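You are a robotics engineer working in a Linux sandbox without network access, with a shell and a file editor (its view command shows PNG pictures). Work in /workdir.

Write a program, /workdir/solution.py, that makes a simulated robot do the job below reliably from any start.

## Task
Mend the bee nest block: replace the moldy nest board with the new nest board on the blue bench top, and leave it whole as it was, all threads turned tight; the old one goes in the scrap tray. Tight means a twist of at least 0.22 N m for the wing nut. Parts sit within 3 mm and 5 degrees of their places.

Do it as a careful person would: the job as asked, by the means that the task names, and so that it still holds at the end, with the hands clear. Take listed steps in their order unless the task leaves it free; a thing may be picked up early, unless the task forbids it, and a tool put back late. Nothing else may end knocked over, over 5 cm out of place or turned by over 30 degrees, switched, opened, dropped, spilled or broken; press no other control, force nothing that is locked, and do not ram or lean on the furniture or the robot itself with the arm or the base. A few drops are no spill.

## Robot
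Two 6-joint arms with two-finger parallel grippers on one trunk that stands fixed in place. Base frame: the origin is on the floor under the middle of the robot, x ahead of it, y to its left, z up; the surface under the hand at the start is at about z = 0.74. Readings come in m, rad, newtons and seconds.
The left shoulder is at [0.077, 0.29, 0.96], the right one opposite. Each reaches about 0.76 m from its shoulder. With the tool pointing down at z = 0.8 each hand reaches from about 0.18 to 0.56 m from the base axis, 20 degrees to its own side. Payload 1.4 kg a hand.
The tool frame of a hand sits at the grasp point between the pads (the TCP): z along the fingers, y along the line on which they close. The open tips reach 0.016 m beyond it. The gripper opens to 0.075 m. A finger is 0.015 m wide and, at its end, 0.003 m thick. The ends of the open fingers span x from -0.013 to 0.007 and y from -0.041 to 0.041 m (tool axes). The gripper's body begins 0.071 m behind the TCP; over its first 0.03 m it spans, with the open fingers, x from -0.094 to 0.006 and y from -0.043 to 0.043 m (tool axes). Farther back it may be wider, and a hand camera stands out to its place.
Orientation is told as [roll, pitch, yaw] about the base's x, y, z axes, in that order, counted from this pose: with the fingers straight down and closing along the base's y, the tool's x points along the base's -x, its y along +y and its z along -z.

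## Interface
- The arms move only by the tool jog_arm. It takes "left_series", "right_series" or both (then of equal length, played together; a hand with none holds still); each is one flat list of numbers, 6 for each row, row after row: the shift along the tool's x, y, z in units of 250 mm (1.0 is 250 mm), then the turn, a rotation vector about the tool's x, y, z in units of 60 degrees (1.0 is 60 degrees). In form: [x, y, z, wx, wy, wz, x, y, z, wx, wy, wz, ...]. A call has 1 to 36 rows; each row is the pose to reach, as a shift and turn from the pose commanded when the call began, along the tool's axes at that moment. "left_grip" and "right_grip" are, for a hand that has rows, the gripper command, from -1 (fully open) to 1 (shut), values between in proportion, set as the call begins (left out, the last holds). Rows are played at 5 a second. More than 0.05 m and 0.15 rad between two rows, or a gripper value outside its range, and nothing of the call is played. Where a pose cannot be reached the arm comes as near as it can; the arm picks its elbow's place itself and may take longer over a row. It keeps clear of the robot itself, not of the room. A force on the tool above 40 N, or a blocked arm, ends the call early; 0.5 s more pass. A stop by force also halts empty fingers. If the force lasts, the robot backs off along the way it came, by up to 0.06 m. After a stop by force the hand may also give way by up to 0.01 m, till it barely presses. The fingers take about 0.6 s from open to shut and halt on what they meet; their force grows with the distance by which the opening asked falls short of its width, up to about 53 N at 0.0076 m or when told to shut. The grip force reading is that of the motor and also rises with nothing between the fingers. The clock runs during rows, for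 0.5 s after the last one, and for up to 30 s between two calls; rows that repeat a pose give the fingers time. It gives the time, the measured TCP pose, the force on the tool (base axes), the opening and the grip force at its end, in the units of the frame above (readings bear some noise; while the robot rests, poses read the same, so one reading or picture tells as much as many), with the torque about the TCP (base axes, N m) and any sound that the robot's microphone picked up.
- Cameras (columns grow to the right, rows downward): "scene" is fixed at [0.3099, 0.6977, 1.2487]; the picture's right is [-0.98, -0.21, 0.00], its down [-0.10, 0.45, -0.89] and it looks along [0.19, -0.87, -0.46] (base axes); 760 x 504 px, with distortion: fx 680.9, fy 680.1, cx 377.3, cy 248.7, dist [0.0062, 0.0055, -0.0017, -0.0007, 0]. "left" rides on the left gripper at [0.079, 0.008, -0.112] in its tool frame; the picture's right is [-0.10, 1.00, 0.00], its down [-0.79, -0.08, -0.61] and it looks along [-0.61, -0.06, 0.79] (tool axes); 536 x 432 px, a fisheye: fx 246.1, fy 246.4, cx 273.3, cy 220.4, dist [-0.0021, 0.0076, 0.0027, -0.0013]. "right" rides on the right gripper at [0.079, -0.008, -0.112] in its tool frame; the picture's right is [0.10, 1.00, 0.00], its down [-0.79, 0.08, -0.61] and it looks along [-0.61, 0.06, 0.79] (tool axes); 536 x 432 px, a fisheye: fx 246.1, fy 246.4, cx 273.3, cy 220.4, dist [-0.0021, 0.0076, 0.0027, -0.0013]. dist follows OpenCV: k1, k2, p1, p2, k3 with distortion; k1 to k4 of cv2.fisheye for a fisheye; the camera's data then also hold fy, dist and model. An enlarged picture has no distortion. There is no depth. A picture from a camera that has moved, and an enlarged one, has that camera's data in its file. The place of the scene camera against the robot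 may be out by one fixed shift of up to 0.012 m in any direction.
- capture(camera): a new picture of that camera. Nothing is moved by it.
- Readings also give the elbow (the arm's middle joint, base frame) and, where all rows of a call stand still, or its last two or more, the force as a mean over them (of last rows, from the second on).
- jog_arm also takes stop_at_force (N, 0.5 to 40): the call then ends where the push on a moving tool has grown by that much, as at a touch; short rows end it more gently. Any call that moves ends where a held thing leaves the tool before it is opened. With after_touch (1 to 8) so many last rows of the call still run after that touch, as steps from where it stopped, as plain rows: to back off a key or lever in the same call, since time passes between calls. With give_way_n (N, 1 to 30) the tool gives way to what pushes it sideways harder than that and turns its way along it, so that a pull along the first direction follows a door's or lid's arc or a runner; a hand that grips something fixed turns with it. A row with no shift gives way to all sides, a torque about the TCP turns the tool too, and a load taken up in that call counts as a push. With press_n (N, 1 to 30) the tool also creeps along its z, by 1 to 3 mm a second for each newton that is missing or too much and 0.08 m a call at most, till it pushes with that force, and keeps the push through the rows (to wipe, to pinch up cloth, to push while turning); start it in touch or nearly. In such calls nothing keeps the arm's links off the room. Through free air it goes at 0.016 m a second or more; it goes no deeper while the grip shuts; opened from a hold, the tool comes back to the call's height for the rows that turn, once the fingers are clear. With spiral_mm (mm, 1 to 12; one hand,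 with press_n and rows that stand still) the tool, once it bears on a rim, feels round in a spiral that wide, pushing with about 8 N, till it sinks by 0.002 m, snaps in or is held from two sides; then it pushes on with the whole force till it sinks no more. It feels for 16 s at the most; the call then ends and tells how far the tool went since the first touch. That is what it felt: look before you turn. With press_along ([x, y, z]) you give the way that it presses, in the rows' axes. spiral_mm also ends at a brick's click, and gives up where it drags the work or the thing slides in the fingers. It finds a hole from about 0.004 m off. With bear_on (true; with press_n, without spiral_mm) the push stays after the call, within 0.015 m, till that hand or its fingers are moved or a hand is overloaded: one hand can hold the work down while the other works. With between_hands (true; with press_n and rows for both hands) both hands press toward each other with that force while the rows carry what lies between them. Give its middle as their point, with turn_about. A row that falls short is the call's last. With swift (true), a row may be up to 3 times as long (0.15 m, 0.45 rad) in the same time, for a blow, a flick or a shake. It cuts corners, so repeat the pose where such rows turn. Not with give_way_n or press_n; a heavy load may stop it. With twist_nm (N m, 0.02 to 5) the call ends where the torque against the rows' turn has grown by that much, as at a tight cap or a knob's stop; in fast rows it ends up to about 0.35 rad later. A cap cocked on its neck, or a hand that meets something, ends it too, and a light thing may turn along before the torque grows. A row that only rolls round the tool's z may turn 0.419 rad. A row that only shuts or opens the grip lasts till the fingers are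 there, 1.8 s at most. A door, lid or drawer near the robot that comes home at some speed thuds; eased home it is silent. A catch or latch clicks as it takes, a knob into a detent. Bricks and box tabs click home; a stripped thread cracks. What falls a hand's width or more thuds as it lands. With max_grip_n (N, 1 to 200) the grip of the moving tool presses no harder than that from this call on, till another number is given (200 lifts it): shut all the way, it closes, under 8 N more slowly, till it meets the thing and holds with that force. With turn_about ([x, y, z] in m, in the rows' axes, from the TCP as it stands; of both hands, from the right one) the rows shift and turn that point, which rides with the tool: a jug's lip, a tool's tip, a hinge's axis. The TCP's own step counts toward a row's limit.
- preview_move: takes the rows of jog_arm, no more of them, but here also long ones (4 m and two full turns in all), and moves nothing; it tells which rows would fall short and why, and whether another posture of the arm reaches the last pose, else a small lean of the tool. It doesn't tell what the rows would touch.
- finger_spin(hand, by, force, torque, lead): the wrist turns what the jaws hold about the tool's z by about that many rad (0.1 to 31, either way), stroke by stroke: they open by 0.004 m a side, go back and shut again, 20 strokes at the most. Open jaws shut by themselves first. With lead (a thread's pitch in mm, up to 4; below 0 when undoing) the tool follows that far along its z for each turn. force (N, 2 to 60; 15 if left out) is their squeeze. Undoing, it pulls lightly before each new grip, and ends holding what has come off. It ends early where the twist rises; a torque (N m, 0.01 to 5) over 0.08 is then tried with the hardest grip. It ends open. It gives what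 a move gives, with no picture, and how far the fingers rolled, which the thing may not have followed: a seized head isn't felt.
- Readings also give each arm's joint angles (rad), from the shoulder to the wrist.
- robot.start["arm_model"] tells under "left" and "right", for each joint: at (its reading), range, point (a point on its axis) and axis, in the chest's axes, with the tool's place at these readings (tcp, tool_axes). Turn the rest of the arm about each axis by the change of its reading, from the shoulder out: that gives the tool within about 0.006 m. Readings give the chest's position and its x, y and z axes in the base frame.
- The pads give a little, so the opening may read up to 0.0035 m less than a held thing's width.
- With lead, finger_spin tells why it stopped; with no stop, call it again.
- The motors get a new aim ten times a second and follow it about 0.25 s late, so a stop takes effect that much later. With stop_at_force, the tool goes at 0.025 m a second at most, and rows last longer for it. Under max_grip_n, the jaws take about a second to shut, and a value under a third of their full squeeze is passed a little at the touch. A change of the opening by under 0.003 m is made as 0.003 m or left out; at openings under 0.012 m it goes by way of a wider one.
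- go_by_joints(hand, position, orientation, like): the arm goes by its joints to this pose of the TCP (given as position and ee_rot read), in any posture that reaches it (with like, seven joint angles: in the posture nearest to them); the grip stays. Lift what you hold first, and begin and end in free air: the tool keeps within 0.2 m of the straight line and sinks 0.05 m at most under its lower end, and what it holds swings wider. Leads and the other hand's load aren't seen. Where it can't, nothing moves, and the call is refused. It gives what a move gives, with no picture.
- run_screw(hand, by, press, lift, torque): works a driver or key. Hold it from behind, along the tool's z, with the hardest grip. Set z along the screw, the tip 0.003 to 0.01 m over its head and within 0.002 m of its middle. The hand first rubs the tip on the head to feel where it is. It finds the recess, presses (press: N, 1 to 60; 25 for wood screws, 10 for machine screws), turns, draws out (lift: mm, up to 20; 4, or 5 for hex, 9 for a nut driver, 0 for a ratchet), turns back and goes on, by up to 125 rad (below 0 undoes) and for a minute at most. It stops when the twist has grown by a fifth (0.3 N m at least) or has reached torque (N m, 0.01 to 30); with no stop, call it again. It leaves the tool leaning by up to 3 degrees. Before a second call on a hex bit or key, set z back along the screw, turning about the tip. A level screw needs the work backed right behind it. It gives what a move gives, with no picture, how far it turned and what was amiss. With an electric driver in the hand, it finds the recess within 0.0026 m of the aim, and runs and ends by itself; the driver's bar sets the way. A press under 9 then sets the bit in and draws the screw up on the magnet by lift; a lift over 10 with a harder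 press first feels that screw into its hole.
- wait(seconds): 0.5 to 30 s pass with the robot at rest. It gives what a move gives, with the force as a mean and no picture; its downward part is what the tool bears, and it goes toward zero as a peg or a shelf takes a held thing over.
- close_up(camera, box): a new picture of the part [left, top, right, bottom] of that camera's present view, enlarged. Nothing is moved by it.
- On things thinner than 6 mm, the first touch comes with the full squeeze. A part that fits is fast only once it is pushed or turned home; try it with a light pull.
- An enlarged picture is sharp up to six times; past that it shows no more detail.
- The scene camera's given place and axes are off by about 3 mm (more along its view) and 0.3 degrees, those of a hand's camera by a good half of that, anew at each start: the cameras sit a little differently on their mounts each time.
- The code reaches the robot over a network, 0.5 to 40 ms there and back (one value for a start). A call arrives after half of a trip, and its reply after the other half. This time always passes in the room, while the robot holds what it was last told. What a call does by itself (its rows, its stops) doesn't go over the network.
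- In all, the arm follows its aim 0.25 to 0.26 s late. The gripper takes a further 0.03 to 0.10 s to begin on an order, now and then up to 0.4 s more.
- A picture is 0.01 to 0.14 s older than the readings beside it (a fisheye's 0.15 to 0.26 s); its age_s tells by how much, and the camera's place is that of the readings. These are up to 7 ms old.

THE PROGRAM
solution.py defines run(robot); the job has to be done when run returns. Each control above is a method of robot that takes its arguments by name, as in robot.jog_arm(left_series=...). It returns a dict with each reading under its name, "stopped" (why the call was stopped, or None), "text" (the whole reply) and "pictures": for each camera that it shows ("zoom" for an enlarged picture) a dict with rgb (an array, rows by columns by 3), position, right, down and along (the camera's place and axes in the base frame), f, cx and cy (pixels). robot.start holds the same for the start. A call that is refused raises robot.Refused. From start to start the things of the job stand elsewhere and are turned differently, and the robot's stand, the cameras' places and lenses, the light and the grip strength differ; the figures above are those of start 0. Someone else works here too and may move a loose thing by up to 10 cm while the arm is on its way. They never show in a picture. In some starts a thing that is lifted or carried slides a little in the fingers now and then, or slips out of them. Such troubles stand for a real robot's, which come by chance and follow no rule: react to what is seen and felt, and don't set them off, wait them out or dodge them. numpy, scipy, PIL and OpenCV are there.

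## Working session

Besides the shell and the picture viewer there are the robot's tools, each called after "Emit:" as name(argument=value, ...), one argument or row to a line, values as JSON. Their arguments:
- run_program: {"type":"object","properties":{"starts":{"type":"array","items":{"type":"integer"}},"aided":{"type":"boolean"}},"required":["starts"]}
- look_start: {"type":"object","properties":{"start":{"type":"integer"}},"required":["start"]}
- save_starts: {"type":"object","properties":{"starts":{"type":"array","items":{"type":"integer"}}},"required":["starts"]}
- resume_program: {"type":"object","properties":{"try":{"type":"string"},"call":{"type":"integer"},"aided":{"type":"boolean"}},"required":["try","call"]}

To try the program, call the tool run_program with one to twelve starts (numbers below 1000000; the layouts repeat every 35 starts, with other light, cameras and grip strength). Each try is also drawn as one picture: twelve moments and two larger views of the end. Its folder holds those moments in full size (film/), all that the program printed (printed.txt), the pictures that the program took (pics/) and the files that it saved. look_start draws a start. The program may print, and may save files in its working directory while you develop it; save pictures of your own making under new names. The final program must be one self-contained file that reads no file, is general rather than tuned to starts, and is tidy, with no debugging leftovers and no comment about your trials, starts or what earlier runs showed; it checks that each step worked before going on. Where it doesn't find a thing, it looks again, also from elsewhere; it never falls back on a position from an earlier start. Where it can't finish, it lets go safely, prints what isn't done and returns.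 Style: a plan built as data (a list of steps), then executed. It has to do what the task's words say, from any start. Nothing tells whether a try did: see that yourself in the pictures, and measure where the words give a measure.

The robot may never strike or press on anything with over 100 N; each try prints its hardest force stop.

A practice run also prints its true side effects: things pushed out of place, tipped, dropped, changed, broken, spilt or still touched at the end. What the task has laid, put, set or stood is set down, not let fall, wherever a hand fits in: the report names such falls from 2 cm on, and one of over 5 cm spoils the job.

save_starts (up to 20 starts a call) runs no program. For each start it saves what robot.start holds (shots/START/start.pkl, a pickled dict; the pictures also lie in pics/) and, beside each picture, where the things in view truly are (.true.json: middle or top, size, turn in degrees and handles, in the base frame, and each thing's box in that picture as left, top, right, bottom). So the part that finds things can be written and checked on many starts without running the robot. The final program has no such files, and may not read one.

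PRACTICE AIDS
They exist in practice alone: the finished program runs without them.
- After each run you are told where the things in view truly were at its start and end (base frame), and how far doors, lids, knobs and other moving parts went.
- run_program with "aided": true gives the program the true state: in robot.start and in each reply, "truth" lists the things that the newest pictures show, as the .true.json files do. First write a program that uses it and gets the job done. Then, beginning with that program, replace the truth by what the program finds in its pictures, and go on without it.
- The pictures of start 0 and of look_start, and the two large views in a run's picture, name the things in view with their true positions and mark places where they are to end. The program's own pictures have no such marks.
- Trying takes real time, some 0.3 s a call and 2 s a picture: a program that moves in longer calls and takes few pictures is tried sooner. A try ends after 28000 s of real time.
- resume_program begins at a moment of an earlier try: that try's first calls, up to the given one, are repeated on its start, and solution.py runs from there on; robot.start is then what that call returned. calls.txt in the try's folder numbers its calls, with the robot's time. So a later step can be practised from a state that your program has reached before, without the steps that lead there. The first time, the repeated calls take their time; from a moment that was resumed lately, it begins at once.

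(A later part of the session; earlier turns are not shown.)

```bash
cd /workdir/dev/src; cat f_scene.py
```

```text
# ---------------------------------------------------------------- the things, and looking at them

QUALITY = {"foot": 0.55, "board": 0.56, "roof": 0.56, "tray": 0.56, "nut": 0.45, "toppled": 0.42}
LENIENT, CONVINCING = 0.66, 0.6
VAGUENESS = {"nut": np.array([0.3, 0.3, 5, 100, 100, 30]) * MM, "toppled": np.array([1, 1, 3, 300, 400, 60]) * MM,
             "tray": six(4 * MM, 0.02), "askew": np.array([1, 1, 4, 40, 40, 10]) * MM}
LEEWAY = {"nut": (0, 0, 0.25), "toppled": (0.15, 0.25, 0.15), "askew": (0.03, 0.02, 0.01)}
WIDE = np.array([10 * MM, 10 * MM, 8 * MM, 0.04, 0.04, 0.08])
AS_IT_IS = [np.eye(4)]
ANY_TURN = [level(0, 0, 0, yaw * DEG) for yaw in range(0, 180, 20)]
SLIGHT_TURNS = [level(0, 0, 0, yaw * DEG) for yaw in (0, -10, 10)]
LEANING = [pose((0, 0, 10 * MM), np.array(tilt) * way * DEG) for tilt in ((14, 0, 0), (28, 0, 0), (0, 10, 0))
           for way in (-1, 1)]


class Place:
    """Where on the bench something of this length stands: x, y and yaw, as entries of the belief."""

    def __init__(self, belief, T, length=FOOT[0]):
        self.belief, self.length = belief, length
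        self.index = belief.add(np.zeros(3), np.zeros(3))
        self.move(T)

    def pose(self, entries=None):
        x, y, yaw = self.belief.mean[self.index] if entries is None else entries
        return level(x, y, BENCH_Z, yaw)

    def move(self, T):
        self.belief.mean[self.index] = [*T[:2, 3], yaw_of(T)]

    def loosen(self, doubt):
        self.belief.loosen(self.index, [doubt, doubt, 2 * doubt / self.length])


class Thing:
    """A thing at an offset from its base, which is a place or the arm that holds it.

    `seat` is its pose in the whole block and `seen` the pose in which it showed last; `missing` tells that it
    has yet to be seen where it is thought to be. A nut that lies on its side is of the kind "toppled".
    """

    def __init__(self, name, kind, seat=None):
        self.name, self.kind, self.seat, self.hue = name, kind, seat, HUES.get(kind)
        self.base, self.offset, self.missing, self.seen = None, np.eye(4), True, None

    @property
    def size(self):
        return SIZES[self.kind]

    def manner(self):
        """Its kind, or that it rests at a slant."""
        return "askew" if tilt_of(self.offset) > 1 * DEG else self.kind

    def pose(self):
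        return self.base.pose() @ self.offset

    def corners(self):
        return carry(self.pose(), box(self.size))

    def attach(self, base, offset):
        self.base, self.offset, self.missing = base, offset, False

    def is_under(self, points):
        return (np.abs(carry(inv(self.pose()), points)[:, :2]) < self.size[:2] / 2).all()


class Scene:
    """The things of the job, and what the hands' cameras tell of them."""

    def __init__(self, robot):
        self.belief = Belief()
        self.arms = [Arm(robot, side, self.belief) for side in ("left", "right")]
        self.block = Place(self.belief, np.eye(4))
        self.foot = Thing("the block", "foot", np.eye(4))
        self.layers = [Thing(f"nest board {k + 1}", "board", level(0, 0, FOOT[2] + k * BOARD[2], 0))
                       for k in range(BOARD_COUNT)]
        self.layers.append(Thing("the roof", "roof", level(0, 0, SEAT - ROOF[2], 0)))
        self.nuts = [Thing(f"wing nut {k + 1}", "nut", level(x, 0, SEAT, 90 * DEG))
                     for k, x in enumerate((ROD_X, -ROD_X))]
        self.new, self.tray = Thing("the new nest board", "board"), Thing("the scrap tray", "tray")
        self.things = [self.foot, *self.layers, *self.nuts, self.new, self.tray]
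        for part in (self.foot, *self.layers, *self.nuts):
            part.attach(self.block, part.seat)
        self.foot.missing, self.map = True, None

    def known(self):
        return [thing for thing in self.things if not thing.missing]

    def lost(self):
        return [thing for thing in self.things if thing.missing]

    def standing(self):
        return [thing for thing in self.known() if isinstance(thing.base, Place)]

    def held(self, arm):
        return next((thing for thing in self.things if thing.base is arm), None)

    def stack(self):
        """The layers that are on the rods, from the bottom up."""
        layers = [thing for thing in self.known() if thing.base is self.block and thing.kind in ("board", "roof")]
        return sorted(layers, key=lambda layer: layer.offset[2, 3])

    def height_of(self, part):
        return part.pose()[2, 3] - BENCH_Z

    def fallen(self, part, T):
        """The pose in which a part rests straight below a pose."""
        floors = [other.pose()[2, 3] + (TRAY_FLOOR if other is self.tray else other.size[2])
                  for other in self.standing()
                  if other is not part and other not in self.nuts and other.is_under(T[None, :3, 3])]
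        return level(*T[:2, 3], max(floors, default=BENCH_Z), yaw_of(T))

    def put(self, thing, T, doubt):
        """Note that a thing stands by itself at about this pose."""
        place = self.block if thing is self.foot else Place(self.belief, T, thing.size[0])
        place.move(T)
        place.loosen(doubt)
        thing.attach(place, inv(place.pose()) @ T)

    def is_over_rods(self, part):
        return np.linalg.norm((inv(self.block.pose()) @ part.pose() - part.seat)[:2, 3]) < 10 * MM

    def lose(self, part):
        """Note that a part has left the fingers, and is to be looked for below them."""
        if self.is_over_rods(part) and part.kind != "toppled":
            part.attach(self.block, inv(self.block.pose()) @ part.pose())
        else:
            self.put(part, self.fallen(part, part.pose()), 10 * MM)
        part.missing = True

    def shape_of(self, thing):
        """A thing's shape, and the things that this shape stands for."""
        shape, stack = SHAPES[thing.kind], self.stack() if thing is self.foot else []
        if stack:
            shape += SHAPES[stack[-1].kind].at(stack[-1].offset)
        if len(stack) > 1:
            shape += cuboid(BOARD * [1, 1, len(stack) - 1]).at(stack[0].seat)
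        return shape, [thing, *stack]

    def fit(self, arm, thing, T, spread, picture=None, stances=AS_IT_IS, demand=1.0):
        """A thing's pose in the camera's frame, from about T; None if the picture does not show it there."""
        shape, members = self.shape_of(thing)
        others = [BULK[other.kind].at(other.pose()) for other in self.known()
                  if other not in members and not (other.base is self.block and self.foot.missing)]
        cover = total(others).blank(0.4 * MM) + hand_shape(arm.opening).at(arm.pose()).blank(0.8 * MM)
        if picture is None:
            points = (shape.at(T) + cover).seen_from(arm.camera()[:3, 3])[:, 0]
            if arm.sees(points).sum() < FEWEST_MARKS:
                return None
            picture = arm.photo(np.vstack([points + 2 * spread[:3] * way for way in (-1, 1)]))
        fits = [fit_shape(picture, shape + cover.at(inv(G)), inv(arm.camera()) @ G, spread) for G in T @ stances]
        best = max(filter(None, fits), key=lambda fit: fit.quality, default=None)
        return best if best and best.quality > demand * QUALITY[thing.kind] else None

    def mismatch(self, arm, thing, seen):
        """The entries of the belief that decide where a standing thing shows, and how they miss the pose seen."""
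        return (np.append(arm.errors, thing.base.index),
                lambda x: as_six(inv(arm.camera(x[:-3]) @ seen) @ thing.base.pose(x[-3:]) @ thing.offset))

    def learn(self, arm, thing, fit):
        """Correct a standing thing's place, and the arm's errors, by a fit; False if the two disagree."""
        thing.seen = arm.camera() @ fit.pose
        same_way = np.cos(yaw_of(thing.seen) - yaw_of(thing.pose())) > 0
        noise = 2 * fit.covariance + np.diag(VAGUENESS.get(thing.manner(), six(0.25 * MM, 0.001)) ** 2)
        return self.belief.update(*self.mismatch(arm, thing, turned(fit.pose, 0 if same_way else np.pi)), noise)

    def locate(self, arm, thing, doubt, picture=None, demand=1.0):
        """Look for a standing thing near its known place, from which it may have moved by `doubt`."""
        thing.base.loosen(doubt)
        index, miss = self.mismatch(arm, thing, inv(arm.camera()) @ thing.pose())
        _, _, covariance = self.belief.linearise(index, miss, self.belief.mean[index])
        spread = np.minimum(np.sqrt(np.diag(covariance)) + six(0.6 * MM, 0.002), WIDE)
        spread[3:] = np.maximum(spread[3:], LEEWAY.get(thing.manner(), 0))
        fit = self.fit(arm, thing, thing.pose(), spread, picture, demand=demand)
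        return fit is not None and self.learn(arm, thing, fit)

    def look(self, arm, thing, doubt=1 * MM, picture=None):
        if not (self.locate(arm, thing, doubt, picture) or self.locate(arm, thing, 6 * MM, demand=LENIENT)):
            thing.missing = True
            raise Trouble(f"{thing.name} is not where it was")

    def likely_poses(self, thing, view):
        """Where a view suggests that a thing stands, and where it was last thought to be."""
        others = [other for other in self.standing() if other not in (thing, self.tray)
                  and not (other.base is self.block and (thing is self.foot or self.foot.missing))]
        cover = total(solid(other.corners()) for other in others).blank(4 * MM)
        faces = [(thing, 0)]
        if thing is self.foot:
            faces = [(top, top.offset[2, 3]) for top in self.stack()[-1:]] + faces
        elif thing.base and self.height_of(thing) > 10 * MM:
            faces.append((thing, self.fallen(thing, thing.pose())[2, 3] - BENCH_Z))
        near = thing.pose() if self.map else None
        poses = [view.candidates(face.size, face.hue, floor + face.size[2] / 2, cover, near) for face, floor in faces]
        if self.map:
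            poses = [[T for T in some if distance(T, near) < 0.25 and self.map.gap(T[None, :3, 3]) > 0]
                     for some in poses]
        poses = [T for some in poses for T in some[:3]]
        if self.map or not thing.missing:
            poses.insert(0 if self.map else 1, thing.pose())
        return poses if thing in (self.foot, self.tray) else [self.fallen(thing, T) for T in poses]

    def spot(self, arm, thing, view):
        """Look for a standing thing all over a view; a part may have fallen, and lie on its side or at a slant."""
        ways = [(thing.kind, SLIGHT_TURNS, WIDE)]
        if thing in self.nuts:
            ways = [("nut", ANY_TURN, np.array([4, 4, 2, 10, 10, 150]) * MM),
                    ("toppled", both_ways(np.array(ANY_TURN)), np.array([4, 4, 2, 150, 250, 150]) * MM)]
        elif self.map and thing.kind in ("board", "roof"):
            ways.append((thing.kind, LEANING, WIDE * [1, 1, 1, 2, 1.5, 1]))
        doubtful = []
        for T, (kind, stances, spread) in itertools.product(self.likely_poses(thing, view), ways):
            thing.kind = kind
            fit = self.fit(arm, thing, T, spread, stances=stances)
            if fit and fit.quality < CONVINCING:
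                doubtful.append((fit, kind, T[2, 3]))
            elif fit and self.adopt(arm, thing, fit, kind, T[2, 3]):
                return True
        return any(self.adopt(arm, thing, *find) for find in sorted(doubtful, key=lambda find: -find[0].quality))

    def adopt(self, arm, thing, fit, kind, floor):
        """Take it that a fit shows a thing that rests at this height, unless the two disagree."""
        before, thing.kind = (thing.base, thing.offset, thing.missing), kind
        if thing.missing:
            found = arm.camera() @ fit.pose
            if thing.base and thing.kind != "toppled" and np.cos(yaw_of(found) - yaw_of(thing.pose())) < 0:
                found = turned(found, np.pi)
            askew = self.map and thing.kind in ("board", "roof") and tilt_of(found) > 4 * DEG
            self.put(thing, found if askew else level(*found[:2, 3], floor, yaw_of(found)), 50 * MM)
        if self.learn(arm, thing, fit):
            arm.calibrated |= thing is self.foot
            return True
        if thing is self.foot:
            self.belief.loosen(arm.offsets, np.full(6, 0.01))
        thing.base, thing.offset, thing.missing = before
        return False

    def spot_on_rods(self, arm, part):
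        """Look for a part that was lost over the rods, at every height at which it can have stayed."""
        top, nut = [self.foot, *self.stack()][-1], part in self.nuts
        if nut:
            part.kind = "nut"
        lowest, yaw = top.offset[2, 3] + top.size[2], yaw_of(part.offset)
        spread = np.array([1.5 * MM, 1.5 * MM, 3 * MM, 0.01, 0.02, 0.15 if nut else 0.01])
        for height in np.arange(lowest, ROD_TOP + 5 * MM, 9 * MM):
            T = self.block.pose() @ level(part.seat[0, 3], 0, height, yaw)
            fit = self.fit(arm, part, T, spread, stances=ANY_TURN if nut else AS_IT_IS)
            found = fit and inv(self.block.pose()) @ arm.camera() @ fit.pose
            if fit and found[2, 3] > lowest - 4 * MM:
                height = found[2, 3] if found[2, 3] > lowest + 3 * MM else lowest
                part.attach(self.block, level(part.seat[0, 3], 0, height, yaw_of(found)))
                return True
        return False

    def look_round(self, arm):
        """Look for the block and for all that is missing; gives the picture and the motors' angles."""
        shot = arm.photo(), arm.motors
        if not arm.fingers_found:
            arm.fingers_found = arm.find_fingers()
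        self.spot(arm, self.foot, arm.view(*shot))
        for thing in self.lost():
            if thing is not self.foot and not (thing.base is self.block and self.spot_on_rods(arm, thing)):
                self.spot(arm, thing, arm.view(*shot))
        return shot

    def in_fingers(self, part):
        return abs(part.base.opening - part.size[1]) < 5 * MM

    def check_grip(self, part):
        if not self.in_fingers(part):
            raise Trouble(f"{part.name} is not in the fingers")

    def gauge_held(self, part):
        """Measure how a part sits in the fingers."""
        self.check_grip(part)
        if part.kind == "toppled":
            return
        arm = part.base
        close = np.array([2.5 * MM, 0.6 * MM, 2 * MM, 0.012, 0.04, 0.15 if part.kind == "nut" else 0.01])
        fit = (self.fit(arm, part, part.pose(), close)
               or self.fit(arm, part, part.pose(), close * [4, 1, 3, 1, 5, 2], demand=LENIENT))
        if fit is None:
            raise Trouble(f"cannot make out {part.name} in the fingers")
        part.offset = inv(arm.pose()) @ arm.camera() @ fit.pose

    def gauge_nut(self, arm, nut, search=False):
        """Measure the block, and the turn and the height of a nut on its rod."""
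        picture = arm.photo(carry(nut.pose(), corners((-0.04, -0.04, -0.005), (0.04, 0.04, 0.02))))
        self.look(arm, self.foot, picture=picture)
        spread = np.array([0.5 * MM, 0.5 * MM, 1.5 * MM, 0.003, 0.003, 0.15])
        fit = (not search and self.fit(arm, nut, nut.pose(), spread, picture)
               or self.fit(arm, nut, nut.pose(), spread, picture, ANY_TURN, LENIENT))
        if fit is None:
            nut.missing = True
            raise Trouble(f"cannot make out {nut.name} on its rod")
        found = inv(self.block.pose()) @ arm.camera() @ fit.pose
        nut.offset = level(nut.seat[0, 3], 0, found[2, 3], yaw_of(found))

    def shades(self, arm):
        """How bright the side of each nest board in the block is."""
        picture = arm.photo(carry(self.block.pose(), box(np.append(ROOF[:2], SEAT))))
        seen = inv(arm.camera()) @ self.block.pose()
        side = np.sign(inv(seen)[1, 3]) * BOARD[1] / 2
        face = lattice(np.linspace(-0.06, 0.06, 30), [side], np.linspace(4, 11, 4) * MM).reshape(-1, 3)
        pixels = [picture.project(carry(seen @ board.seat, face)) for board in self.layers[:-1]]
        return np.median(tones(picture.colours(np.array(pixels))).sum(2), axis=1)

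    def clearance(self, points, ignore=None):
        """How far points are from all that stands on the bench, but for what stands at one place."""
        gaps = [gap_to_box(points, np.eye(4), ROBOT_STAND)] + ([self.map.gap(points)] if self.map else [])
        gaps += [np.linalg.norm(points[..., :2] - arm.chain.points[0, :2], axis=-1) - 0.07 for arm in self.arms]
        for thing in self.things:
            if isinstance(thing.base, Place) and not (ignore and distance(thing.base.pose(), ignore.pose()) < 25 * MM):
                gaps.append(gap_to_box(points, thing.pose(), thing.size))
                if thing is self.foot:
                    gaps.append(gap_to_box(points, thing.pose(), np.array([2 * ROD_X + 8 * MM, 20 * MM, ROD_TOP])))
        return np.min(gaps, 0)
```

```bash
cd /workdir/dev/src; cat g_plan.py i_job.py
```

```text
# ---------------------------------------------------------------- choosing grasps, places and paths

PINCH = 12 * MM
PINCH_HEIGHT = 8 * MM
SWEEP = 98 * DEG
NO_WAY = (-1, None, None, None)


def hand_over(T, lean=0.0, back=0.0):
    """The tool's pose with the fingers pinching at T, `back` of it toward the camera, and leaning that way."""
    return T @ pose((-back, 0, 0), (0, -lean, 0)) @ pose(turn=TOOL_DOWN) @ pose((0, 0, -PINCH))


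def grasps_of(kind):
    """Poses of the tool in a part's frame, what each costs, and which let the camera see the rods' foot."""
    if kind == "toppled":
        ways = np.array([(flip, lean, (np.cos(flip) - lean + 0.14) * 6 * MM)
                         for flip in (0, np.pi) for lean in np.array([9, -15, 22]) * DEG])
    elif kind == "nut":
        ways = lattice([0, np.pi], np.array([6, 10, 14, 20, 32, -15]) * DEG, [0]).reshape(-1, 3)
    else:
        ways = lattice([0, np.pi], np.array([0, 8, 16, 24]) * DEG, np.array([0, 15, 30, 42]) * MM).reshape(-1, 3)
    _, lean, back = ways.T
    tools = np.array([hand_over(level(0, 0, PINCH_HEIGHT, flip), *way) for flip, *way in ways])
    costs = 0.6 * np.abs(lean - 9 * DEG)
    if kind in ("nut", "toppled"):
        return tools, costs, np.full(len(tools), True)
    return tools, costs + 5 * np.abs(back - 18 * MM), (back >= 0.1 * lean - 14 * MM) & (back >= 0.17 * (lean - 8 * DEG))


def footprint(size):
    return lattice(np.linspace(-0.5, 0.5, 7), np.linspace(-0.5, 0.5, 4), [0]).reshape(-1, 3) * size


class Planner(Scene):
    """A merit of 1 means ample reach and room, one of 0 that there is none left."""

    def __init__(self, robot):
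        super().__init__(robot)
        self.failed_grasps = []

    def headroom(self, T, place):
        """How far a part or the fingertips rise from a pose to be clear of the place where it is."""
        return np.maximum(BENCH_Z + ROD_TOP + 16 * MM - T[..., 2, 3], 45 * MM) if place is self.block else 40 * MM

    def merit(self, poses, grasps, place=None):
        """The merit of holding a part, for each arm, grasp and pose; `place` is what it rests on."""
        above = poses.copy()
        above[:, 2, 3] += self.headroom(poses, place)
        tools = np.array([poses, above])[:, None] @ grasps[:, None]
        reach = np.array([arm.slack(tools).min(0) for arm in self.arms]) / 0.15
        hand = hand_points(FULL_OPENING)
        gap, worth = np.full(reach.shape[1:], -1.0), (reach > 0).any(0)
        points, tips = carry(tools[0][worth], hand), hand[:, 2] > -20 * MM
        around = self.clearance(points, place)
        around = np.where(tips, np.maximum(around, 1.5 * MM + 0.1 * around), around - 10 * MM)
        over_bench = points[..., 2] - BENCH_Z + np.where(tips, 15 * MM, -3 * MM)
        gap[worth] = np.minimum(around, over_bench).min(-1).clip(None, 15 * MM)
        for tool in self.failed_grasps:
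            gap[worth] -= 12 * MM * (np.abs(points - carry(tool, hand)).max((1, 2)) < 10 * MM)
        return np.minimum(reach, gap / (15 * MM)).clip(-1, 1)

    def ways_to_hold(self, part, threading=False):
        """The grasps of a part where it is now, with the merit and the cost of each for each arm."""
        if part.base in self.arms:
            return inv(part.offset)[None], np.where([[arm is part.base] for arm in self.arms], 1.0, -9.0), np.zeros(1)
        grasps, costs, sighted = grasps_of(part.kind)
        merit = self.merit(part.pose()[None], grasps, part.base)[..., 0]
        keep = (merit > 0).any(0) & (sighted | (not threading))
        return grasps[keep], merit[:, keep], costs[keep]

    def ways_onward(self, part, targets, place):
        """Like ways_to_hold, for a part at the best of the targets."""
        grasps, costs, sighted = grasps_of(part.kind)
        return grasps, self.merit(targets, grasps, place).max(2) - 9 * (~sighted & (place is self.block)), costs

    def best_transfer(self, part, targets, place):
        """The merit, arm, grasp and target of the best way to take a part to one of the targets."""
        grasps, at_source, costs = self.ways_to_hold(part, place is self.block)
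        if not len(grasps):
            return NO_WAY
        merit = np.minimum(at_source[..., None], self.merit(targets, grasps, place))
        a, g, t = np.unravel_index((merit - costs[:, None] - 0.002 * np.arange(len(targets))).argmax(), merit.shape)
        return merit[a, g, t], self.arms[a], grasps[g], targets[t]

    def free_spots(self, part, margin):
        """Poses on the bare bench with a margin round the part, the nearest ones first."""
        ground = footprint(np.maximum(part.size, BOARD[1]))
        cells = GRID[::5, ::5][self.map.room[::5, ::5] > BOARD[1] / 2 + margin / 2]
        spots = np.array([pose(cell) @ turn for cell in cells for turn in ANY_TURN])
        spots = spots[on_grid(self.map.room, carry(spots, ground)).min(1) > margin / 2]
        place = part.base if isinstance(part.base, Place) and part.base is not self.block else None
        spots = spots[self.clearance(carry(spots, ground + [0, 0, 8 * MM]), place).min(1) > margin]
        return spots[np.argsort(np.linalg.norm(spots[:, :2, 3] - part.pose()[:2, 3], axis=1), kind="stable")]

    def best_spot(self, part, onward=None):
        """Like best_transfer, to a free spot from which the part can be taken again in one of the `onward` ways."""
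        grasps, at_source, costs = self.ways_to_hold(part)
        best = NO_WAY
        for margin, worth in ((32 * MM, 1.0), (20 * MM, 0.6)) if len(grasps) else ():
            spots = self.free_spots(part, margin)
            for first in range(0, len(spots), 60):
                some = spots[first:first + 60]
                score = np.minimum(at_source[..., None], self.merit(some, grasps)) - costs[:, None]
                if onward and score.max() > best[0]:
                    later, at_end, later_costs = onward
                    back = np.minimum(at_end[..., None], self.merit(some, later)) - later_costs[:, None]
                    score = np.minimum(score, back.max((0, 1))) + 0.05 * score
                a, g, t = np.unravel_index(score.argmax(), score.shape)
                value = min(score[a, g, t], worth) - 0.5 * np.linalg.norm(some[t, :2, 3] - part.pose()[:2, 3])
                if value > best[0] and score[a, g, t] > -0.1:
                    best = (value, self.arms[a], grasps[g], some[t])
                if best[0] > min(worth, at_source.max()) - 0.5 * np.linalg.norm(some[-1, :2, 3] - part.pose()[:2, 3]) - 0.1:
                    break
        if best[1] is None:
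            raise Trouble(f"there is no free spot within reach for {part.name}")
        return best

    def ease(self, nut, poses, place):
        """How well a nut could be taken at each of these poses."""
        grasps, costs, _ = grasps_of(nut.kind)
        return (self.merit(poses, grasps, place) - costs[:, None]).max((0, 1))

    def best_drag(self, nut):
        """The arm, grasp and end pose for drawing a nut along the bench, pinched from any side."""
        grasps = np.array([hand_over(level(0, 0, PINCH_HEIGHT, yaw * DEG), lean * DEG)
                           for lean in (9, -15, 22) for yaw in range(0, 360, 20)])
        shifts = np.array([level(0, 0, 0, way * DEG)[:3, 0] * far * MM for far in (40, 70) for way in range(0, 360, 30)])
        ways = np.array([[pose(shift * share) @ nut.pose() for share in (0.4, 0.7, 1)] for shift in shifts])
        room = np.minimum(self.clearance(ways[..., :3, 3] + [0, 0, 8 * MM], nut.base),
                          on_grid(self.map.room, ways[..., :3, 3]))
        ends = ways[:, -1]
        worth = self.ease(nut, ends, nut.base) + 10 * room[:, -1].clip(None, 0.1) - 9 * (room.min(1) < 15 * MM)
        merit = self.merit(np.array([nut.pose(), *ends]), grasps, nut.base)
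        merit = np.minimum(merit[..., :1], merit[..., 1:]) + 0.2 * grasps[:, None, 2, 2] ** 2
        a, g, e = np.unravel_index((merit + 0.5 * worth).argmax(), merit.shape)
        if merit[a, g, e] < -0.3 or worth[e] < -2:
            raise Trouble(f"no hand can get at {nut.name}")
        return self.arms[a], grasps[g], ends[e]

    def best_wrench(self, rod):
        """The merit, arm, grasp and middle heading for turning a nut that sits at this pose."""
        grasps, costs, _ = (ways[:4] for ways in grasps_of("nut"))
        choices = []
        for arm in self.arms:
            middle = arm.chain.bearing(rod)
            poses = np.array([level(*rod[:3, 3] + [0, 0, rise], middle + turn)
                              for turn in np.linspace(-SWEEP, SWEEP, 7) for rise in (0, 30 * MM)])
            merits = (arm.slack(poses @ grasps[:, None]).min(1) / 0.15).clip(-1, 1.5)
            choices += [(merit - cost, arm, grasp, middle) for merit, cost, grasp in zip(merits, costs, grasps)]
        return max(choices, key=lambda choice: choice[0])

    def work_merit(self, T):
        """How well the arms could work on the block if it stood at a pose."""
        nuts = min(self.best_wrench(T @ nut.seat)[0] for nut in self.nuts)
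        if nuts < 0:
            return nuts
        grasps, costs, sighted = grasps_of("board")
        boards = self.merit((T @ self.new.seat)[None], grasps, self.block)[..., 0] - costs
        return min(nuts, boards[:, sighted].max() + 0.1, boards.max(1).min() + 0.5)

    def best_work_pose(self):
        """The pose nearest to the block's own, with a free way to it, at which it is well within reach."""
        here = self.block.pose()
        shifts = lattice(np.arange(-14, 5), np.arange(-10, 11), [0]).reshape(-1, 3) * 10 * MM
        best = (self.work_merit(here) + 0.3, here)
        for shift in shifts[np.argsort(np.linalg.norm(shifts, axis=1), kind="stable")][1:]:
            if best[0] > 0.8:
                break
            way = np.array([pose(shift * share) @ here for share in (0.5, 1)])
            points = carry(way, footprint(FOOT) + [0, 0, 8 * MM])
            if on_grid(self.map.room, points).min() > 8 * MM and self.clearance(points, self.block).min() > 22 * MM:
                best = max(best, (self.work_merit(way[1]) - 0.001, way[1]), key=lambda choice: choice[0])
        return best[1]

    def aloft(self, arm, T, height):
        """The posture at or above a height over a pose, drawn in toward the shoulder as far as need be."""
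        T = raised(T, max(height - T[2, 3], 0))
        inward = unit((arm.chain.points[0] - T[:3, 3]) * [1, 1, 0])
        poses = np.array([pose(inward * step) @ T for step in np.arange(20) * 10 * MM])
        return arm.chain.inverse(poses[(arm.slack(poses) > 0.03).argmax()])

    def best_trail(self, arm, goal):
        """Postures that lead to a pose, as low as is clear of everything."""
        start, end = arm.joints(), arm.chain.inverse(goal)
        if arm.slack(goal) < -0.08:
            raise Trouble(f"the {arm.side} arm cannot reach there")
        points = hand_points(arm.opening)
        for thing in self.known():
            if thing.base is arm:
                points = np.vstack([points, carry(thing.offset, footprint(thing.size))])
        best = (-np.inf, None)
        for height in (None, 0.81, 0.85, 0.89, 0.92, 0.95, 0.98):
            stops = [start, *(self.aloft(arm, T, height) for T in (arm.pose(), goal) if height), end]
            if np.isnan(stops).any():
                continue
            trail = np.vstack([np.linspace(a, b, 25) for a, b in zip(stops, stops[1:])])
            tools = arm.chain.forward(trail)
            swept = carry(tools, points)
            gap = np.minimum(self.clearance(swept), swept[..., 2] - BENCH_Z).min(1)
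            gone = np.append(0, np.cumsum(strides(tools)))
            wanted = np.minimum(gap[0] + 0.15 * gone, gap[-1] + 0.15 * (gone[-1] - gone)).clip(None, 25 * MM)
            best = max(best, ((gap - wanted).min(), trail), key=lambda choice: choice[0])
            if best[0] > -3 * MM:
                break
        return best[1]


# ---------------------------------------------------------------- the job

LOOKOUTS = [(0.3, 0.17, 0), (0.27, 0.34, 20), (0.33, 0.06, -22), (0.36, 0.25, 0), (0.2, 0.14, -15)]
TRAY_SPOTS = [(0, 0), (12, 0), (-12, 0), (0, 10), (0, -10), (10, 10), (-10, 10), (10, -10), (-10, -10)]
ATTEMPTS = 12


class Job(Hands):
    """The steps of the plan. Each can be run again after a trouble, and goes on from where things are."""

    def __init__(self, robot):
        super().__init__(robot)
        self.moldy = None
        self.home = Place(self.belief, np.eye(4))

    def look_from(self, arm, lookout):
        x, y, yaw = lookout
        self.open_hand(arm)
        self.travel(arm, hand_over(level(x, y * arm.sign, 0.99, yaw * DEG * arm.sign), 17 * DEG))
        return self.look_round(arm)

    def survey(self):
        """Find every thing and the free room on the bench, from more lookouts if need be."""
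        shots = []
        for lookouts in (LOOKOUTS[:2], LOOKOUTS[2:]):
            if not shots or self.lost() or not all(arm.calibrated for arm in self.arms):
                shots += [(arm, self.look_from(arm, lookout)) for arm in self.arms for lookout in lookouts]
        self.check_found()
        self.map = Map([arm.view(*shot) for arm, shot in shots], self.standing())

    def check_found(self):
        if self.lost():
            raise Trouble("cannot find " + " or ".join(thing.name for thing in self.lost()))

    def dark_board(self):
        """The board in the block whose side is far darker than the others, if there is one."""
        for lookout in LOOKOUTS:
            for arm in self.arms[::-1]:
                self.look_from(arm, lookout)
                eye = inv(self.block.pose()) @ arm.camera()
                if abs(eye[1, 3]) > 0.1 and self.locate(arm, self.foot, 1 * MM, demand=LENIENT):
                    shades = self.shades(arm)
                    return self.layers[shades.argmin()] if np.diff(np.sort(shades))[0] > 0.4 else None
        raise Trouble("cannot see the side of the block")

    def find_moldy(self):
        self.moldy = self.dark_board()
        if self.moldy is None:
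            raise Trouble("no board looks moldy")
        self.moldy.name, self.moldy.hue, self.new.seat = "the moldy board", None, self.moldy.seat
        self.belief.copy(self.block.index, self.home.index)

    def bring_block_near(self):
        goal = self.best_work_pose()
        if distance(goal, self.block.pose()) > 5 * MM:
            self.shift_block(Place(self.belief, goal))

    def is_at_rest(self, part):
        return part.base is not self.block and part.base not in self.arms and part.manner() == part.kind

    def is_on_bench(self, part):
        return self.is_at_rest(part) and self.height_of(part) < 2 * MM

    def take_off_nut(self, nut):
        wrench = Wrench(self, nut)
        if nut.base is self.block:
            wrench.unscrew()
        self.stand_up(nut)
        if not self.is_on_bench(nut):
            self.lay_down(nut, wrench.ways_to_hold())

    def lay_aside(self, layer, support):
        """Move a layer from the rods onto the one that was laid aside before it, or else to a free spot."""
        on_top = support and raised(support.pose(), support.size[2])
        if self.is_on_bench(layer) or support and self.is_at_rest(layer) and distance(layer.pose(), on_top) < 15 * MM:
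            return
        merit, arm, grasp, target = self.best_transfer(layer, both_ways(on_top), support.base) if support else NO_WAY
        if merit < 0.1:
            return self.lay_down(layer, self.ways_onward(layer, (self.block.pose() @ layer.seat)[None], self.block))
        self.take(arm, layer, grasp)
        self.set_down(layer, target)

    def in_tray(self, board):
        return self.is_at_rest(board) and self.height_of(board) < 10 * MM and self.tray.is_under(board.corners())

    def scrap(self, board):
        if self.in_tray(board):
            return
        spots = both_ways(np.array([level(x * MM, 0, TRAY_FLOOR, yaw * DEG) for x, yaw in TRAY_SPOTS]))
        target = self.bring(board, self.tray.pose() @ spots, self.tray.base)
        arm, spot = board.base, inv(self.tray.pose()) @ target
        self.travel(arm, raised(target, 70 * MM) @ inv(board.offset))
        self.look(arm, self.tray, 3 * MM)
        self.set_down(board, self.tray.pose() @ spot)
        if not self.in_tray(board):
            raise Trouble(f"{board.name} is not in the tray")

    def is_seated(self, layer):
        return layer.base is self.block and abs(self.height_of(layer) - layer.seat[2, 3]) < 3 * MM

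    def put_on(self, layer):
        if self.is_seated(layer):
            return
        seat = self.block.pose() @ layer.seat
        target = self.bring(layer, both_ways(seat) if layer is self.new else seat[None], self.block)
        arm = layer.base
        self.thread(layer, target, layer.seat[2, 3])
        if self.height_of(layer) - layer.seat[2, 3] > 3 * MM:
            raise Trouble(f"{layer.name} is not down on its seat")
        arm.relax()
        arm.grip(FULL_OPENING)
        layer.attach(self.block, layer.seat)
        self.withdraw(arm, self.headroom(seat, self.block))
        self.look(arm, self.foot)

    def fetch_nut(self, wrench):
        """Get a loose nut into the hand that is to turn it, by way of the other hand if need be."""
        nut, arm, ways = wrench.nut, wrench.arm, wrench.ways_to_hold()

        def merits():
            return self.merit(nut.pose()[None], ways[0], nut.base)[self.arms.index(arm), :, 0]

        self.stand_up(nut)
        if nut.base is arm and abs(tilt_of(nut.offset) - tilt_of(wrench.grasp)) < 3 * DEG:
            return
        if nut.base in self.arms or merits().max() < 0.1:
            self.lay_down(nut, ways)
        self.take(arm, nut, ways[0][merits().argmax()])

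    def screw_on(self, nut):
        wrench = Wrench(self, nut)
        if nut.base is self.block:
            wrench.come(TIGHTEN)
        else:
            self.fetch_nut(wrench)
            wrench.start_thread()
        wrench.run_down()
        wrench.leave()

    def tighten(self, nut):
        wrench = Wrench(self, nut)
        wrench.come(TIGHTEN)
        wrench.tighten()
        wrench.leave()

    def return_block(self):
        for _ in range(3):
            if np.abs(carry(self.block.pose(), box(FOOT)) - carry(self.home.pose(), box(FOOT))).max() < 2.5 * MM:
                return
            self.shift_block(self.home)
        if distance(self.block.pose(), self.home.pose()) > 15 * MM:
            raise Trouble("the block is not back in its place")

    def inspect(self):
        if self.dark_board():
            raise Trouble("there is still a dark board in the block")

    def free_hand(self, arm):
        """Take a hand up from whatever it was at, with its part if it still has it and that comes along."""
        arm.relax()
        part = self.held(arm)
        if part and self.in_fingers(part) and self.is_over_rods(part) and self.height_of(part) < ROD_TOP:
            try:
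                self.glide(part, ROD_TOP + 3 * MM)
            except Trouble:
                self.lose(part)
        elif part and not self.in_fingers(part):
            self.lose(part)
        if not self.held(arm):
            self.open_hand(arm)
        if arm.pose()[2, 3] < 0.92:
            self.withdraw(arm, 0.92 - arm.pose()[2, 3])

    def recover(self):
        """After a trouble: free the hands, and find what is not where it was."""
        for arm in self.arms:
            self.free_hand(arm)
        free = sorted((arm for arm in self.arms if not self.held(arm)), key=lambda arm: arm.pose()[2, 3])
        self.block.loosen(2 * MM)
        if self.lost():
            self.look_round(free[0])
        for lookouts, arm in itertools.product((LOOKOUTS[:2], LOOKOUTS[2:]), free) if self.map else ():
            for lookout in lookouts:
                if self.lost():
                    self.look_from(arm, lookout)
        if self.map:
            self.check_found()

    def stand_clear(self):
        """Put down whatever is still held, and take both hands away."""
        for arm in self.arms:
            self.free_hand(arm)
        for arm in self.arms:
            if self.held(arm):
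                self.lay_down(self.held(arm))
            self.park(arm)


def first_steps(job):
    return [("find the things on the bench", job.survey),
            ("tell which board is moldy", job.find_moldy)]


def repair_steps(job):
    above = job.layers[:job.layers.index(job.moldy):-1]
    return [("bring the block within easy reach", job.bring_block_near),
            *[(f"take off {nut.name}", job.take_off_nut, nut) for nut in job.nuts],
            *[(f"lay {layer.name} aside", job.lay_aside, layer, support)
              for layer, support in zip(above, [None, *above])],
            ("put the moldy board in the scrap tray", job.scrap, job.moldy),
            *[(f"put {layer.name} on the block", job.put_on, layer) for layer in [job.new, *above[::-1]]],
            *[(f"screw {nut.name} on", job.screw_on, nut) for nut in job.nuts],
            *[(f"tighten {nut.name}", job.tighten, nut) for nut in job.nuts],
            *[(f"check that {nut.name} is still tight", job.tighten, nut) for nut in job.nuts],
            ("put the block back in its place", job.return_block),
            ("look the block over", job.inspect)]


def last_steps(job):
    return [("take the hands away", job.stand_clear)]


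def execute(job, plan):
    """Run the steps in their order, each until it has worked; tells whether all of them did."""
    for k, (what, action, *things) in enumerate(plan):
        for attempt in range(ATTEMPTS):
            try:
                if attempt and action != job.stand_clear:
                    job.recover()
                action(*things)
                print("done:", what)
                break
            except Exception as trouble:
                print(f"trying to {what}: {trouble}")
        else:
            print("not done:", "; ".join(step[0] for step in plan[k:]))
            return False
    return True


def run(robot):
    job = Job(robot)
    mended = execute(job, first_steps(job)) and execute(job, repair_steps(job))
    execute(job, last_steps(job))
    print("The nest block is mended." if mended else "The nest block is not mended.")
```

```bash
cd /workdir/dev/src; cat h_hands.py
```

```text
# ---------------------------------------------------------------- handling

HOVER = 4.5 * MM
AIMS = np.array([(0, 0, 0), (0, 0, 0), (0, 0, 0), (1, 0, 0), (-1, 0, 0), (0, 1, 0), (0, -1, 0),
                 (0, 0, 14), (0, 0, -14), (2, 0, 0), (-2, 0, 0)]) * MM


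class Hands(Planner):
    """Taking, carrying and putting down. Each method checks its work and raises Trouble if it failed."""

    def park(self, arm):
        goal = hand_over(level(0.2, 0.42 * arm.sign, 0.99, 30 * DEG * arm.sign))
        if distance(arm.pose(), goal) > 50 * MM:
            arm.run_along(self.best_trail(arm, goal), FAST)

    def travel(self, arm, goal):
        self.park(next(other for other in self.arms if other is not arm))
        arm.run_along(self.best_trail(arm, goal), STEADY if self.held(arm) else FAST)
        if distance(arm.pose(), goal) > 35 * MM:
            arm.relax()
            raise Trouble(f"something holds the {arm.side} arm back")

    def open_hand(self, arm):
        if arm.opening < FULL_OPENING - 2 * MM:
            arm.grip(FULL_OPENING)

    def withdraw(self, arm, height):
        """Go straight up, by this much or as far as the arm reaches."""
        poses = np.array([raised(arm.pose(), share * height) for share in np.linspace(1, 0, 11)])
        arm.line(poses[(arm.slack(poses) > min(0, arm.slack(poses[-1]) - 0.01)).argmax()], STEADY / 2)

    def close_on(self, arm, part, grasp):
        """Bring the fingers round a standing part and shut them."""
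        witness, planned = self.foot if part.base is self.block else part, part.pose()
        self.failed_grasps.append(planned @ grasp)
        self.open_hand(arm)
        self.travel(arm, raised(planned @ grasp, self.headroom(planned, part.base)))
        self.look(arm, witness, 2 * MM)
        if distance(planned, part.pose()) > 25 * MM:
            raise Trouble(f"{part.name} has moved")
        arm.line(raised(part.pose() @ grasp, 22 * MM), STEADY / 2)
        self.look(arm, witness)
        arm.line(part.pose() @ grasp)
        self.look(arm, witness, 0.5 * MM)
        goal = part.pose() @ grasp
        if distance(arm.pose(), goal) > BLOCKED or not arm.settle(goal, 1.3 * MM):
            raise Trouble(f"the fingers did not get round {part.name}")
        if part.kind == "toppled":
            arm.dip(6 * MM)
        arm.grip(0)

    def grasp(self, arm, part, grasp):
        self.close_on(arm, part, grasp)
        if abs(arm.opening - part.size[1]) > 5 * MM:
            (self.foot if part.base is self.block else part).missing = True
            raise Trouble(f"the fingers missed {part.name}")
        self.failed_grasps.pop()

    def take(self, arm, part, grasp):
        """Lift a part clear of where it is, unless it is in the hand already."""
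        if part.base is arm:
            return
        place = part.base
        self.grasp(arm, part, grasp)
        offset = inv(arm.pose()) @ part.pose()
        offset[1, 3] = 0
        part.attach(arm, offset)
        if place is self.block:
            self.glide(part, ROD_TOP + 3 * MM)
        self.withdraw(arm, 14 * MM if place is self.block else 35 * MM)
        self.gauge_held(part)

    def lower(self, part, target):
        """Lower a held part until it rests at about this pose."""
        arm = part.base
        for gap in (22 * MM, 6 * MM):
            arm.line(raised(target, gap) @ inv(part.offset), rest=1)
            if part.pose()[2, 3] > target[2, 3] + gap + 7 * MM:
                raise Trouble(f"something is in the way of {part.name}")
        arm.settle(raised(target, 6 * MM) @ inv(part.offset), 3 * MM)
        for depth in np.array([4, 8, 12]) * MM:
            arm.line(raised(target, -depth) @ inv(part.offset), CREEP, push=TOUCH)
            if part.pose()[2, 3] - target[2, 3] + depth > 2.5 * MM:
                return
        raise Trouble(f"nothing bears {part.name}")

    def set_down(self, part, target):
        """Stand a held part at a pose, and see that it stays there."""
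        arm = part.base
        self.travel(arm, raised(target, 40 * MM) @ inv(part.offset))
        self.gauge_held(part)
        self.lower(part, target)
        self.check_grip(part)
        resting = level(*part.pose()[:2, 3], target[2, 3], yaw_of(part.pose()))
        arm.relax()
        arm.grip(FULL_OPENING)
        if tilt_of(target) > 45 * DEG:
            part.kind, resting = "nut", self.fallen(part, part.pose() @ ON_SIDE)
        self.put(part, resting, 2 * MM)
        self.withdraw(arm, 40 * MM)
        self.look(arm, part, 2 * MM)

    def lay_down(self, part, onward=None):
        """Move a part to a free spot of the bench."""
        _, arm, grasp, spot = self.best_spot(part, onward)
        self.take(arm, part, grasp)
        self.set_down(part, spot)

    def on_rods(self, part, height):
        """The tool's pose with a held part in line with the rods, the way round that it is now."""
        turn = yaw_of(part.pose()) - yaw_of(self.block.pose())
        turn -= 0 if part.kind == "nut" else wrap(turn, np.pi)
        return self.block.pose() @ level(part.seat[0, 3], 0, height, turn) @ inv(part.offset)

    def glide(self, part, height):
        """Slide a held part up or down the rods, in short steps, never forcing it."""
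        arm, way, sticking = part.base, np.sign(height - self.height_of(part)), 0
        while way * (height - self.height_of(part)) > 2.5 * MM:
            before = self.height_of(part)
            step = 13 * MM if way > 0 else min(before - height, 13 * MM)
            arm.line(self.on_rods(part, before + way * step), SLOW, push=TOUCH, rest=1)
            if way * (self.height_of(part) - before) < step / 2 - 1.5 * MM:
                arm.relax()
                sticking += 1
                if sticking > 6:
                    raise Trouble(f"{part.name} sticks on the rods")
                self.sight(part)

    def sight(self, part):
        """Measure how a held part sits in the fingers and where the block is."""
        arm = part.base
        self.gauge_held(part)
        self.look(arm, self.foot)

    def line_up(self, part, aim):
        """Bring a held part to where a dip lands its holes on the tips of the rods."""
        arm = part.base
        goal = self.on_rods(part, ROD_TOP - 0.5 * MM) @ part.offset @ level(aim[0], aim[1], 0, aim[2])
        holes = [(0, 0, 0)] if part.kind == "nut" else [(-ROD_X, 0, 0), (ROD_X, 0, 0)]
        tolerance = np.array([0.1, 0.1, 0.1, 15, 15, 50 if part.kind == "nut" else 2]) * MM
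        for _ in range(8):
            drop = part.pose()[2, 3] - goal[2, 3]
            landing = arm.chain.forward(arm.dipped(drop)) @ part.offset
            miss = np.linalg.norm((carry(landing, holes) - carry(goal, holes))[:, :2], axis=1).max()
            if miss < 0.45 * MM and 1.5 * MM < drop < 9 * MM and tilt_of(landing) < 1.5 * DEG:
                break
            by_wrist = arm.chain.approach(arm.dipped(drop), goal, tolerance, np.array([1e-5, 1, 1e-5, 1, 1, 1]),
                                          part.offset)
            if tilt_of(arm.chain.forward(by_wrist) @ part.offset) > 1.2 * DEG or not 2.5 * MM < drop < 9 * MM:
                posture = arm.chain.inverse(goal @ inv(part.offset))
                posture[1] += HOVER / arm.chain.jacobian(posture)[2, 1]
                arm.line(arm.chain.forward(posture), rest=1)
            else:
                by_wrist[:3] = arm.joints()[:3]
                arm.follow(by_wrist[None], push=TOUCH)
        return part.pose()[2, 3] - goal[2, 3]

    def slips_on(self, part):
        """Whether light dips take a held part from the tips of the rods down onto them."""
        for k in range(8):
            before = self.height_of(part)
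            part.base.dip(3.5 * MM)
            if self.height_of(part) < ROD_TOP - 4.5 * MM:
                return True
            if k and self.height_of(part) > before - 0.6 * MM:
                break
        return False

    def thread(self, part, target, height):
        """Take a held part over the rods, turned like the target, and down them to a height."""
        arm = part.base
        self.travel(arm, raised(target, BENCH_Z + ROD_TOP + 18 * MM - target[2, 3]) @ inv(part.offset))
        self.sight(part)
        arm.line(self.on_rods(part, ROD_TOP + HOVER + 1.5 * MM))
        for aim in AIMS:
            self.line_up(part, aim)
            self.sight(part)
            arm.dip(self.line_up(part, aim) + 3 * MM)
            if self.slips_on(part):
                break
            arm.dip(self.height_of(part) - ROD_TOP - HOVER)
        else:
            raise Trouble(f"{part.name} does not go onto the rods")
        self.glide(part, height + 2 * MM)
        arm.line(self.on_rods(part, height - 3 * MM), CREEP, push=TOUCH)
        self.check_grip(part)

    def bring(self, part, targets, place):
        """Get a part into a hand that can take it to one of the targets, and give that target."""
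        merit, arm, grasp, target = self.best_transfer(part, targets, place)
        if merit < 0.25:
            detour, other, first_grasp, spot = self.best_spot(part, self.ways_onward(part, targets, place))
            if detour > merit + 0.1:
                self.take(other, part, first_grasp)
                self.set_down(part, spot)
                merit, arm, grasp, target = self.best_transfer(part, targets, place)
        if merit < -0.25:
            raise Trouble(f"no hand can take {part.name} to its place")
        self.take(arm, part, grasp)
        return target

    def drag_clear(self, nut):
        """Draw a nut that lies in a tight spot along the bench, to where there is room."""
        arm, grasp, end = self.best_drag(nut)
        self.close_on(arm, nut, grasp)
        arm.line(raised(end @ grasp, 2 * MM))
        self.put(nut, end, 5 * MM)
        self.open_hand(arm)
        self.withdraw(arm, 60 * MM)
        self.look(arm, nut, 5 * MM)

    def stand_up(self, nut):
        """See that a loose nut stands upright and within reach.

        A toppled one is taken by the tips of its wings and rolled: from its wings onto its hub, and from
        there until it tips onto its foot.
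        """
        on_bench = nut.base not in self.arms and self.height_of(nut) < 2 * MM
        if on_bench and self.ease(nut, nut.pose()[None], nut.base) < 0.2:
            self.drag_clear(nut)
        onto_hub = pose(turn=(0, 28 * DEG, 0))
        onto_foot = turned(pose((0, 0, 3.5 * MM), (0, -43 * DEG, 0)), 90 * DEG) @ inv(ON_SIDE)
        for _ in range(3):
            if nut.kind == "nut":
                return
            spots = both_ways(self.free_spots(nut, 45 * MM)[:1000:7])
            spot = self.bring(nut, spots @ onto_foot, None) @ inv(onto_foot)
            on_wings = tilt_of(nut.seen @ ON_SIDE) > tilt_of(ON_SIDE) + 6 * DEG
            self.set_down(nut, spot @ (onto_hub if on_wings else onto_foot))
        raise Trouble(f"{nut.name} does not stand up")

    def shift_block(self, place):
        """Carry the bolted block, just off the bench, to a place."""
        roof = self.layers[-1]
        grasps, costs, _ = grasps_of("roof")
        ends = np.array([roof.pose(), place.pose() @ roof.offset])
        merit = self.merit(ends, grasps, self.block).min(2) - costs - 8 * np.abs(grasps[:, 0, 3])
        a, g = np.unravel_index(merit.argmax(), merit.shape)
        arm = self.arms[a]
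        self.grasp(arm, roof, grasps[g])
        offset = inv(arm.pose()) @ self.block.pose()
        try:
            arm.line(raised(arm.pose(), 5 * MM), CREEP, push=BLOCK_WEIGHT * UP)
            arm.line(raised(place.pose(), 5 * MM) @ inv(offset), SLOW, push=BLOCK_WEIGHT * UP)
            arm.settle(raised(place.pose(), 3 * MM) @ inv(offset), 1.5 * MM, push=BLOCK_WEIGHT * UP)
            arm.line(raised(place.pose(), -2 * MM) @ inv(offset), CREEP, push=TOUCH)
        finally:
            self.block.move(arm.pose() @ offset)
            self.block.loosen(2 * MM)
        self.open_hand(arm)
        self.withdraw(arm, 45 * MM)
        self.look(arm, self.foot, 2 * MM)


# ---------------------------------------------------------------- turning a wing nut

QUARTER = 90 * DEG
LOOSEN, TIGHTEN = 1, -1
LIGHT_GRIP = NUT[1] - 4 * MM
TIGHT_READING = 0.4  # N m at the wrist: the 0.22 that is asked for, the joint's own friction and a margin


class Wrench:
    """A hand that turns a nut in half turns. Headings are counted from the middle of its stroke."""

    def __init__(self, hands, nut):
        self.hands, self.nut = hands, nut
        _, self.arm, self.grasp, self.middle = hands.best_wrench(hands.block.pose() @ nut.seat)

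    def ways_to_hold(self):
        """The grasps with which this hand can bring the nut to its rod, with their merits and costs."""
        merits = np.where([[arm is self.arm] * 2 for arm in self.hands.arms], 1.0, -9.0)
        return both_ways(np.eye(4)) @ self.grasp, merits, np.zeros(2)

    def rise(self):
        return self.hands.height_of(self.nut) - SEAT

    def heading(self):
        return wrap(yaw_of(self.arm.pose() @ inv(self.grasp)) - self.middle)

    def nut_at(self, heading, rise):
        return level(*(self.hands.block.pose() @ self.nut.seat)[:3, 3] + rise * UP, self.middle + heading)

    def tool(self, heading, rise):
        return self.nut_at(heading, rise) @ self.grasp

    def start(self, way):
        """The heading, as far back as can be, at which the fingers fit beside the wings."""
        wings = way * (yaw_of(self.nut.pose()) - self.middle)
        return way * max(wrap(wings + 30 * DEG, np.pi) - 30 * DEG, -QUARTER)

    def sweep(self, heading, pace, lead=0.0, **options):
        first, rise = self.heading(), self.rise()
        turns = eased(abs(heading - first) / pace) * (heading - first)
        poses = [self.tool(first + turn, rise + lead * turn / (2 * np.pi)) for turn in turns]
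        return self.arm.follow(self.arm.chain.inverse(poses), **options)

    def come(self, way):
        """Bring the open fingers round the nut."""
        self.hands.open_hand(self.arm)
        self.hands.travel(self.arm, self.tool(self.start(way), self.rise() + 35 * MM))
        self.hands.look(self.arm, self.hands.foot, 2 * MM)
        self.hands.gauge_nut(self.arm, self.nut, search=True)
        self.arm.line(self.tool(self.heading(), self.rise()))

    def engage(self, way, opening):
        """Swing the open fingers back and close them on the nut."""
        self.hands.open_hand(self.arm)
        for _ in range(3):
            if abs(self.start(way) - self.heading()) > 12 * DEG:
                self.sweep(self.start(way), 0.3)
            self.hands.gauge_nut(self.arm, self.nut)
            if abs(self.start(way) - self.heading()) <= 12 * DEG:
                break
        self.arm.settle(self.tool(self.heading(), self.rise()), 1.3 * MM, rest=1)
        self.arm.grip(opening)
        if abs(self.arm.opening - NUT[1]) > 5 * MM:
            raise Trouble(f"the fingers missed {self.nut.name}")

    def turn(self, heading, pace, push, **options):
        """Turn the gripped nut, pushing it up or down the while; False if the twist stopped it."""
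        first = self.heading()
        done = self.sweep(heading, pace, PITCH, rest=1, push=push * UP, **options)
        turn = self.heading() - first
        self.nut.offset = turned(raised(self.nut.offset, PITCH * turn / (2 * np.pi)), turn)
        return done

    def comes_free(self):
        """Pull lightly at the gripped nut; whether it slides up its rod while the block stays down."""
        hands, arm, low = self.hands, self.arm, self.arm.pose()
        arm.line(raised(low, 7 * MM), CREEP, push=TOUCH)
        if arm.pose()[2, 3] - low[2, 3] < 3.5 * MM:
            return False
        fit = hands.fit(arm, hands.foot, hands.block.pose(), six(2 * MM, 0.015))
        return not fit or carry(arm.camera() @ fit.pose, [self.nut.seat[:3, 3]])[0, 2] < BENCH_Z + SEAT + 3 * MM

    def unscrew(self):
        """Turn the nut off its thread and lift it from the rod."""
        self.come(LOOSEN)
        for _ in range(24):
            seated = self.rise() < 0.9 * MM
            self.engage(LOOSEN, 0 if seated else LIGHT_GRIP)
            held, last = inv(self.arm.pose()) @ self.nut.pose(), self.rise() > THREAD_LENGTH - 0.7 * MM
            self.turn(QUARTER, 0.12 if seated else 0.2, -8 * seated, twist_nm=0.8)
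            if last and self.comes_free():
                self.nut.attach(self.arm, held)
                self.arm.grip(0)
                self.hands.glide(self.nut, ROD_TOP + 3 * MM)
                self.hands.withdraw(self.arm, 14 * MM)
                return self.hands.gauge_held(self.nut)
        raise Trouble(f"{self.nut.name} does not come off")

    def start_thread(self):
        """Set the held nut on its rod and give it a first half turn."""
        self.hands.thread(self.nut, self.nut_at(QUARTER, 0), SEAT + THREAD_LENGTH)
        turn = yaw_of(self.nut.pose()) - yaw_of(self.hands.block.pose())
        self.nut.attach(self.hands.block, level(self.nut.seat[0, 3], 0, SEAT + THREAD_LENGTH, turn))
        self.arm.grip(LIGHT_GRIP)
        self.turn(-QUARTER, 0.2, -2.5, twist_nm=0.2)

    def run_down(self):
        """Turn the nut down until it touches the roof."""
        for _ in range(24):
            self.engage(TIGHTEN, LIGHT_GRIP)
            if self.rise() > 1.0 * MM:
                self.turn(-QUARTER, 0.2, -2.5 * (self.rise() > THREAD_LENGTH - 1.2 * MM), twist_nm=0.2)
            elif not self.turn(-QUARTER, 0.08, -6, twist_nm=0.1):
                return
        raise Trouble(f"{self.nut.name} does not run down")

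    def tighten(self):
        """Turn the seated nut on in small steps, pressing so that the block holds still, until it is tight."""
        for _ in range(5):
            self.engage(TIGHTEN, 0)
            heading, twists = self.heading() - 5 * DEG, [0, 0]
            while heading > -SWEEP:
                self.turn(heading, 0.1, -12)
                twists.append(abs(self.arm.twist))
                if np.mean(twists[-3:]) > TIGHT_READING or np.mean(twists[-2:]) > 1.15 * TIGHT_READING:
                    return
                heading -= (10 if len(twists) > 4 and twists[-1] < 0.28 else 4) * DEG
        raise Trouble(f"{self.nut.name} does not get tight")

    def leave(self):
        self.arm.relax()
        self.hands.open_hand(self.arm)
        self.hands.gauge_nut(self.arm, self.nut)
        self.hands.withdraw(self.arm, 35 * MM)
        if self.rise() > 1.2 * MM:
            raise Trouble(f"{self.nut.name} is not down on the roof")
```

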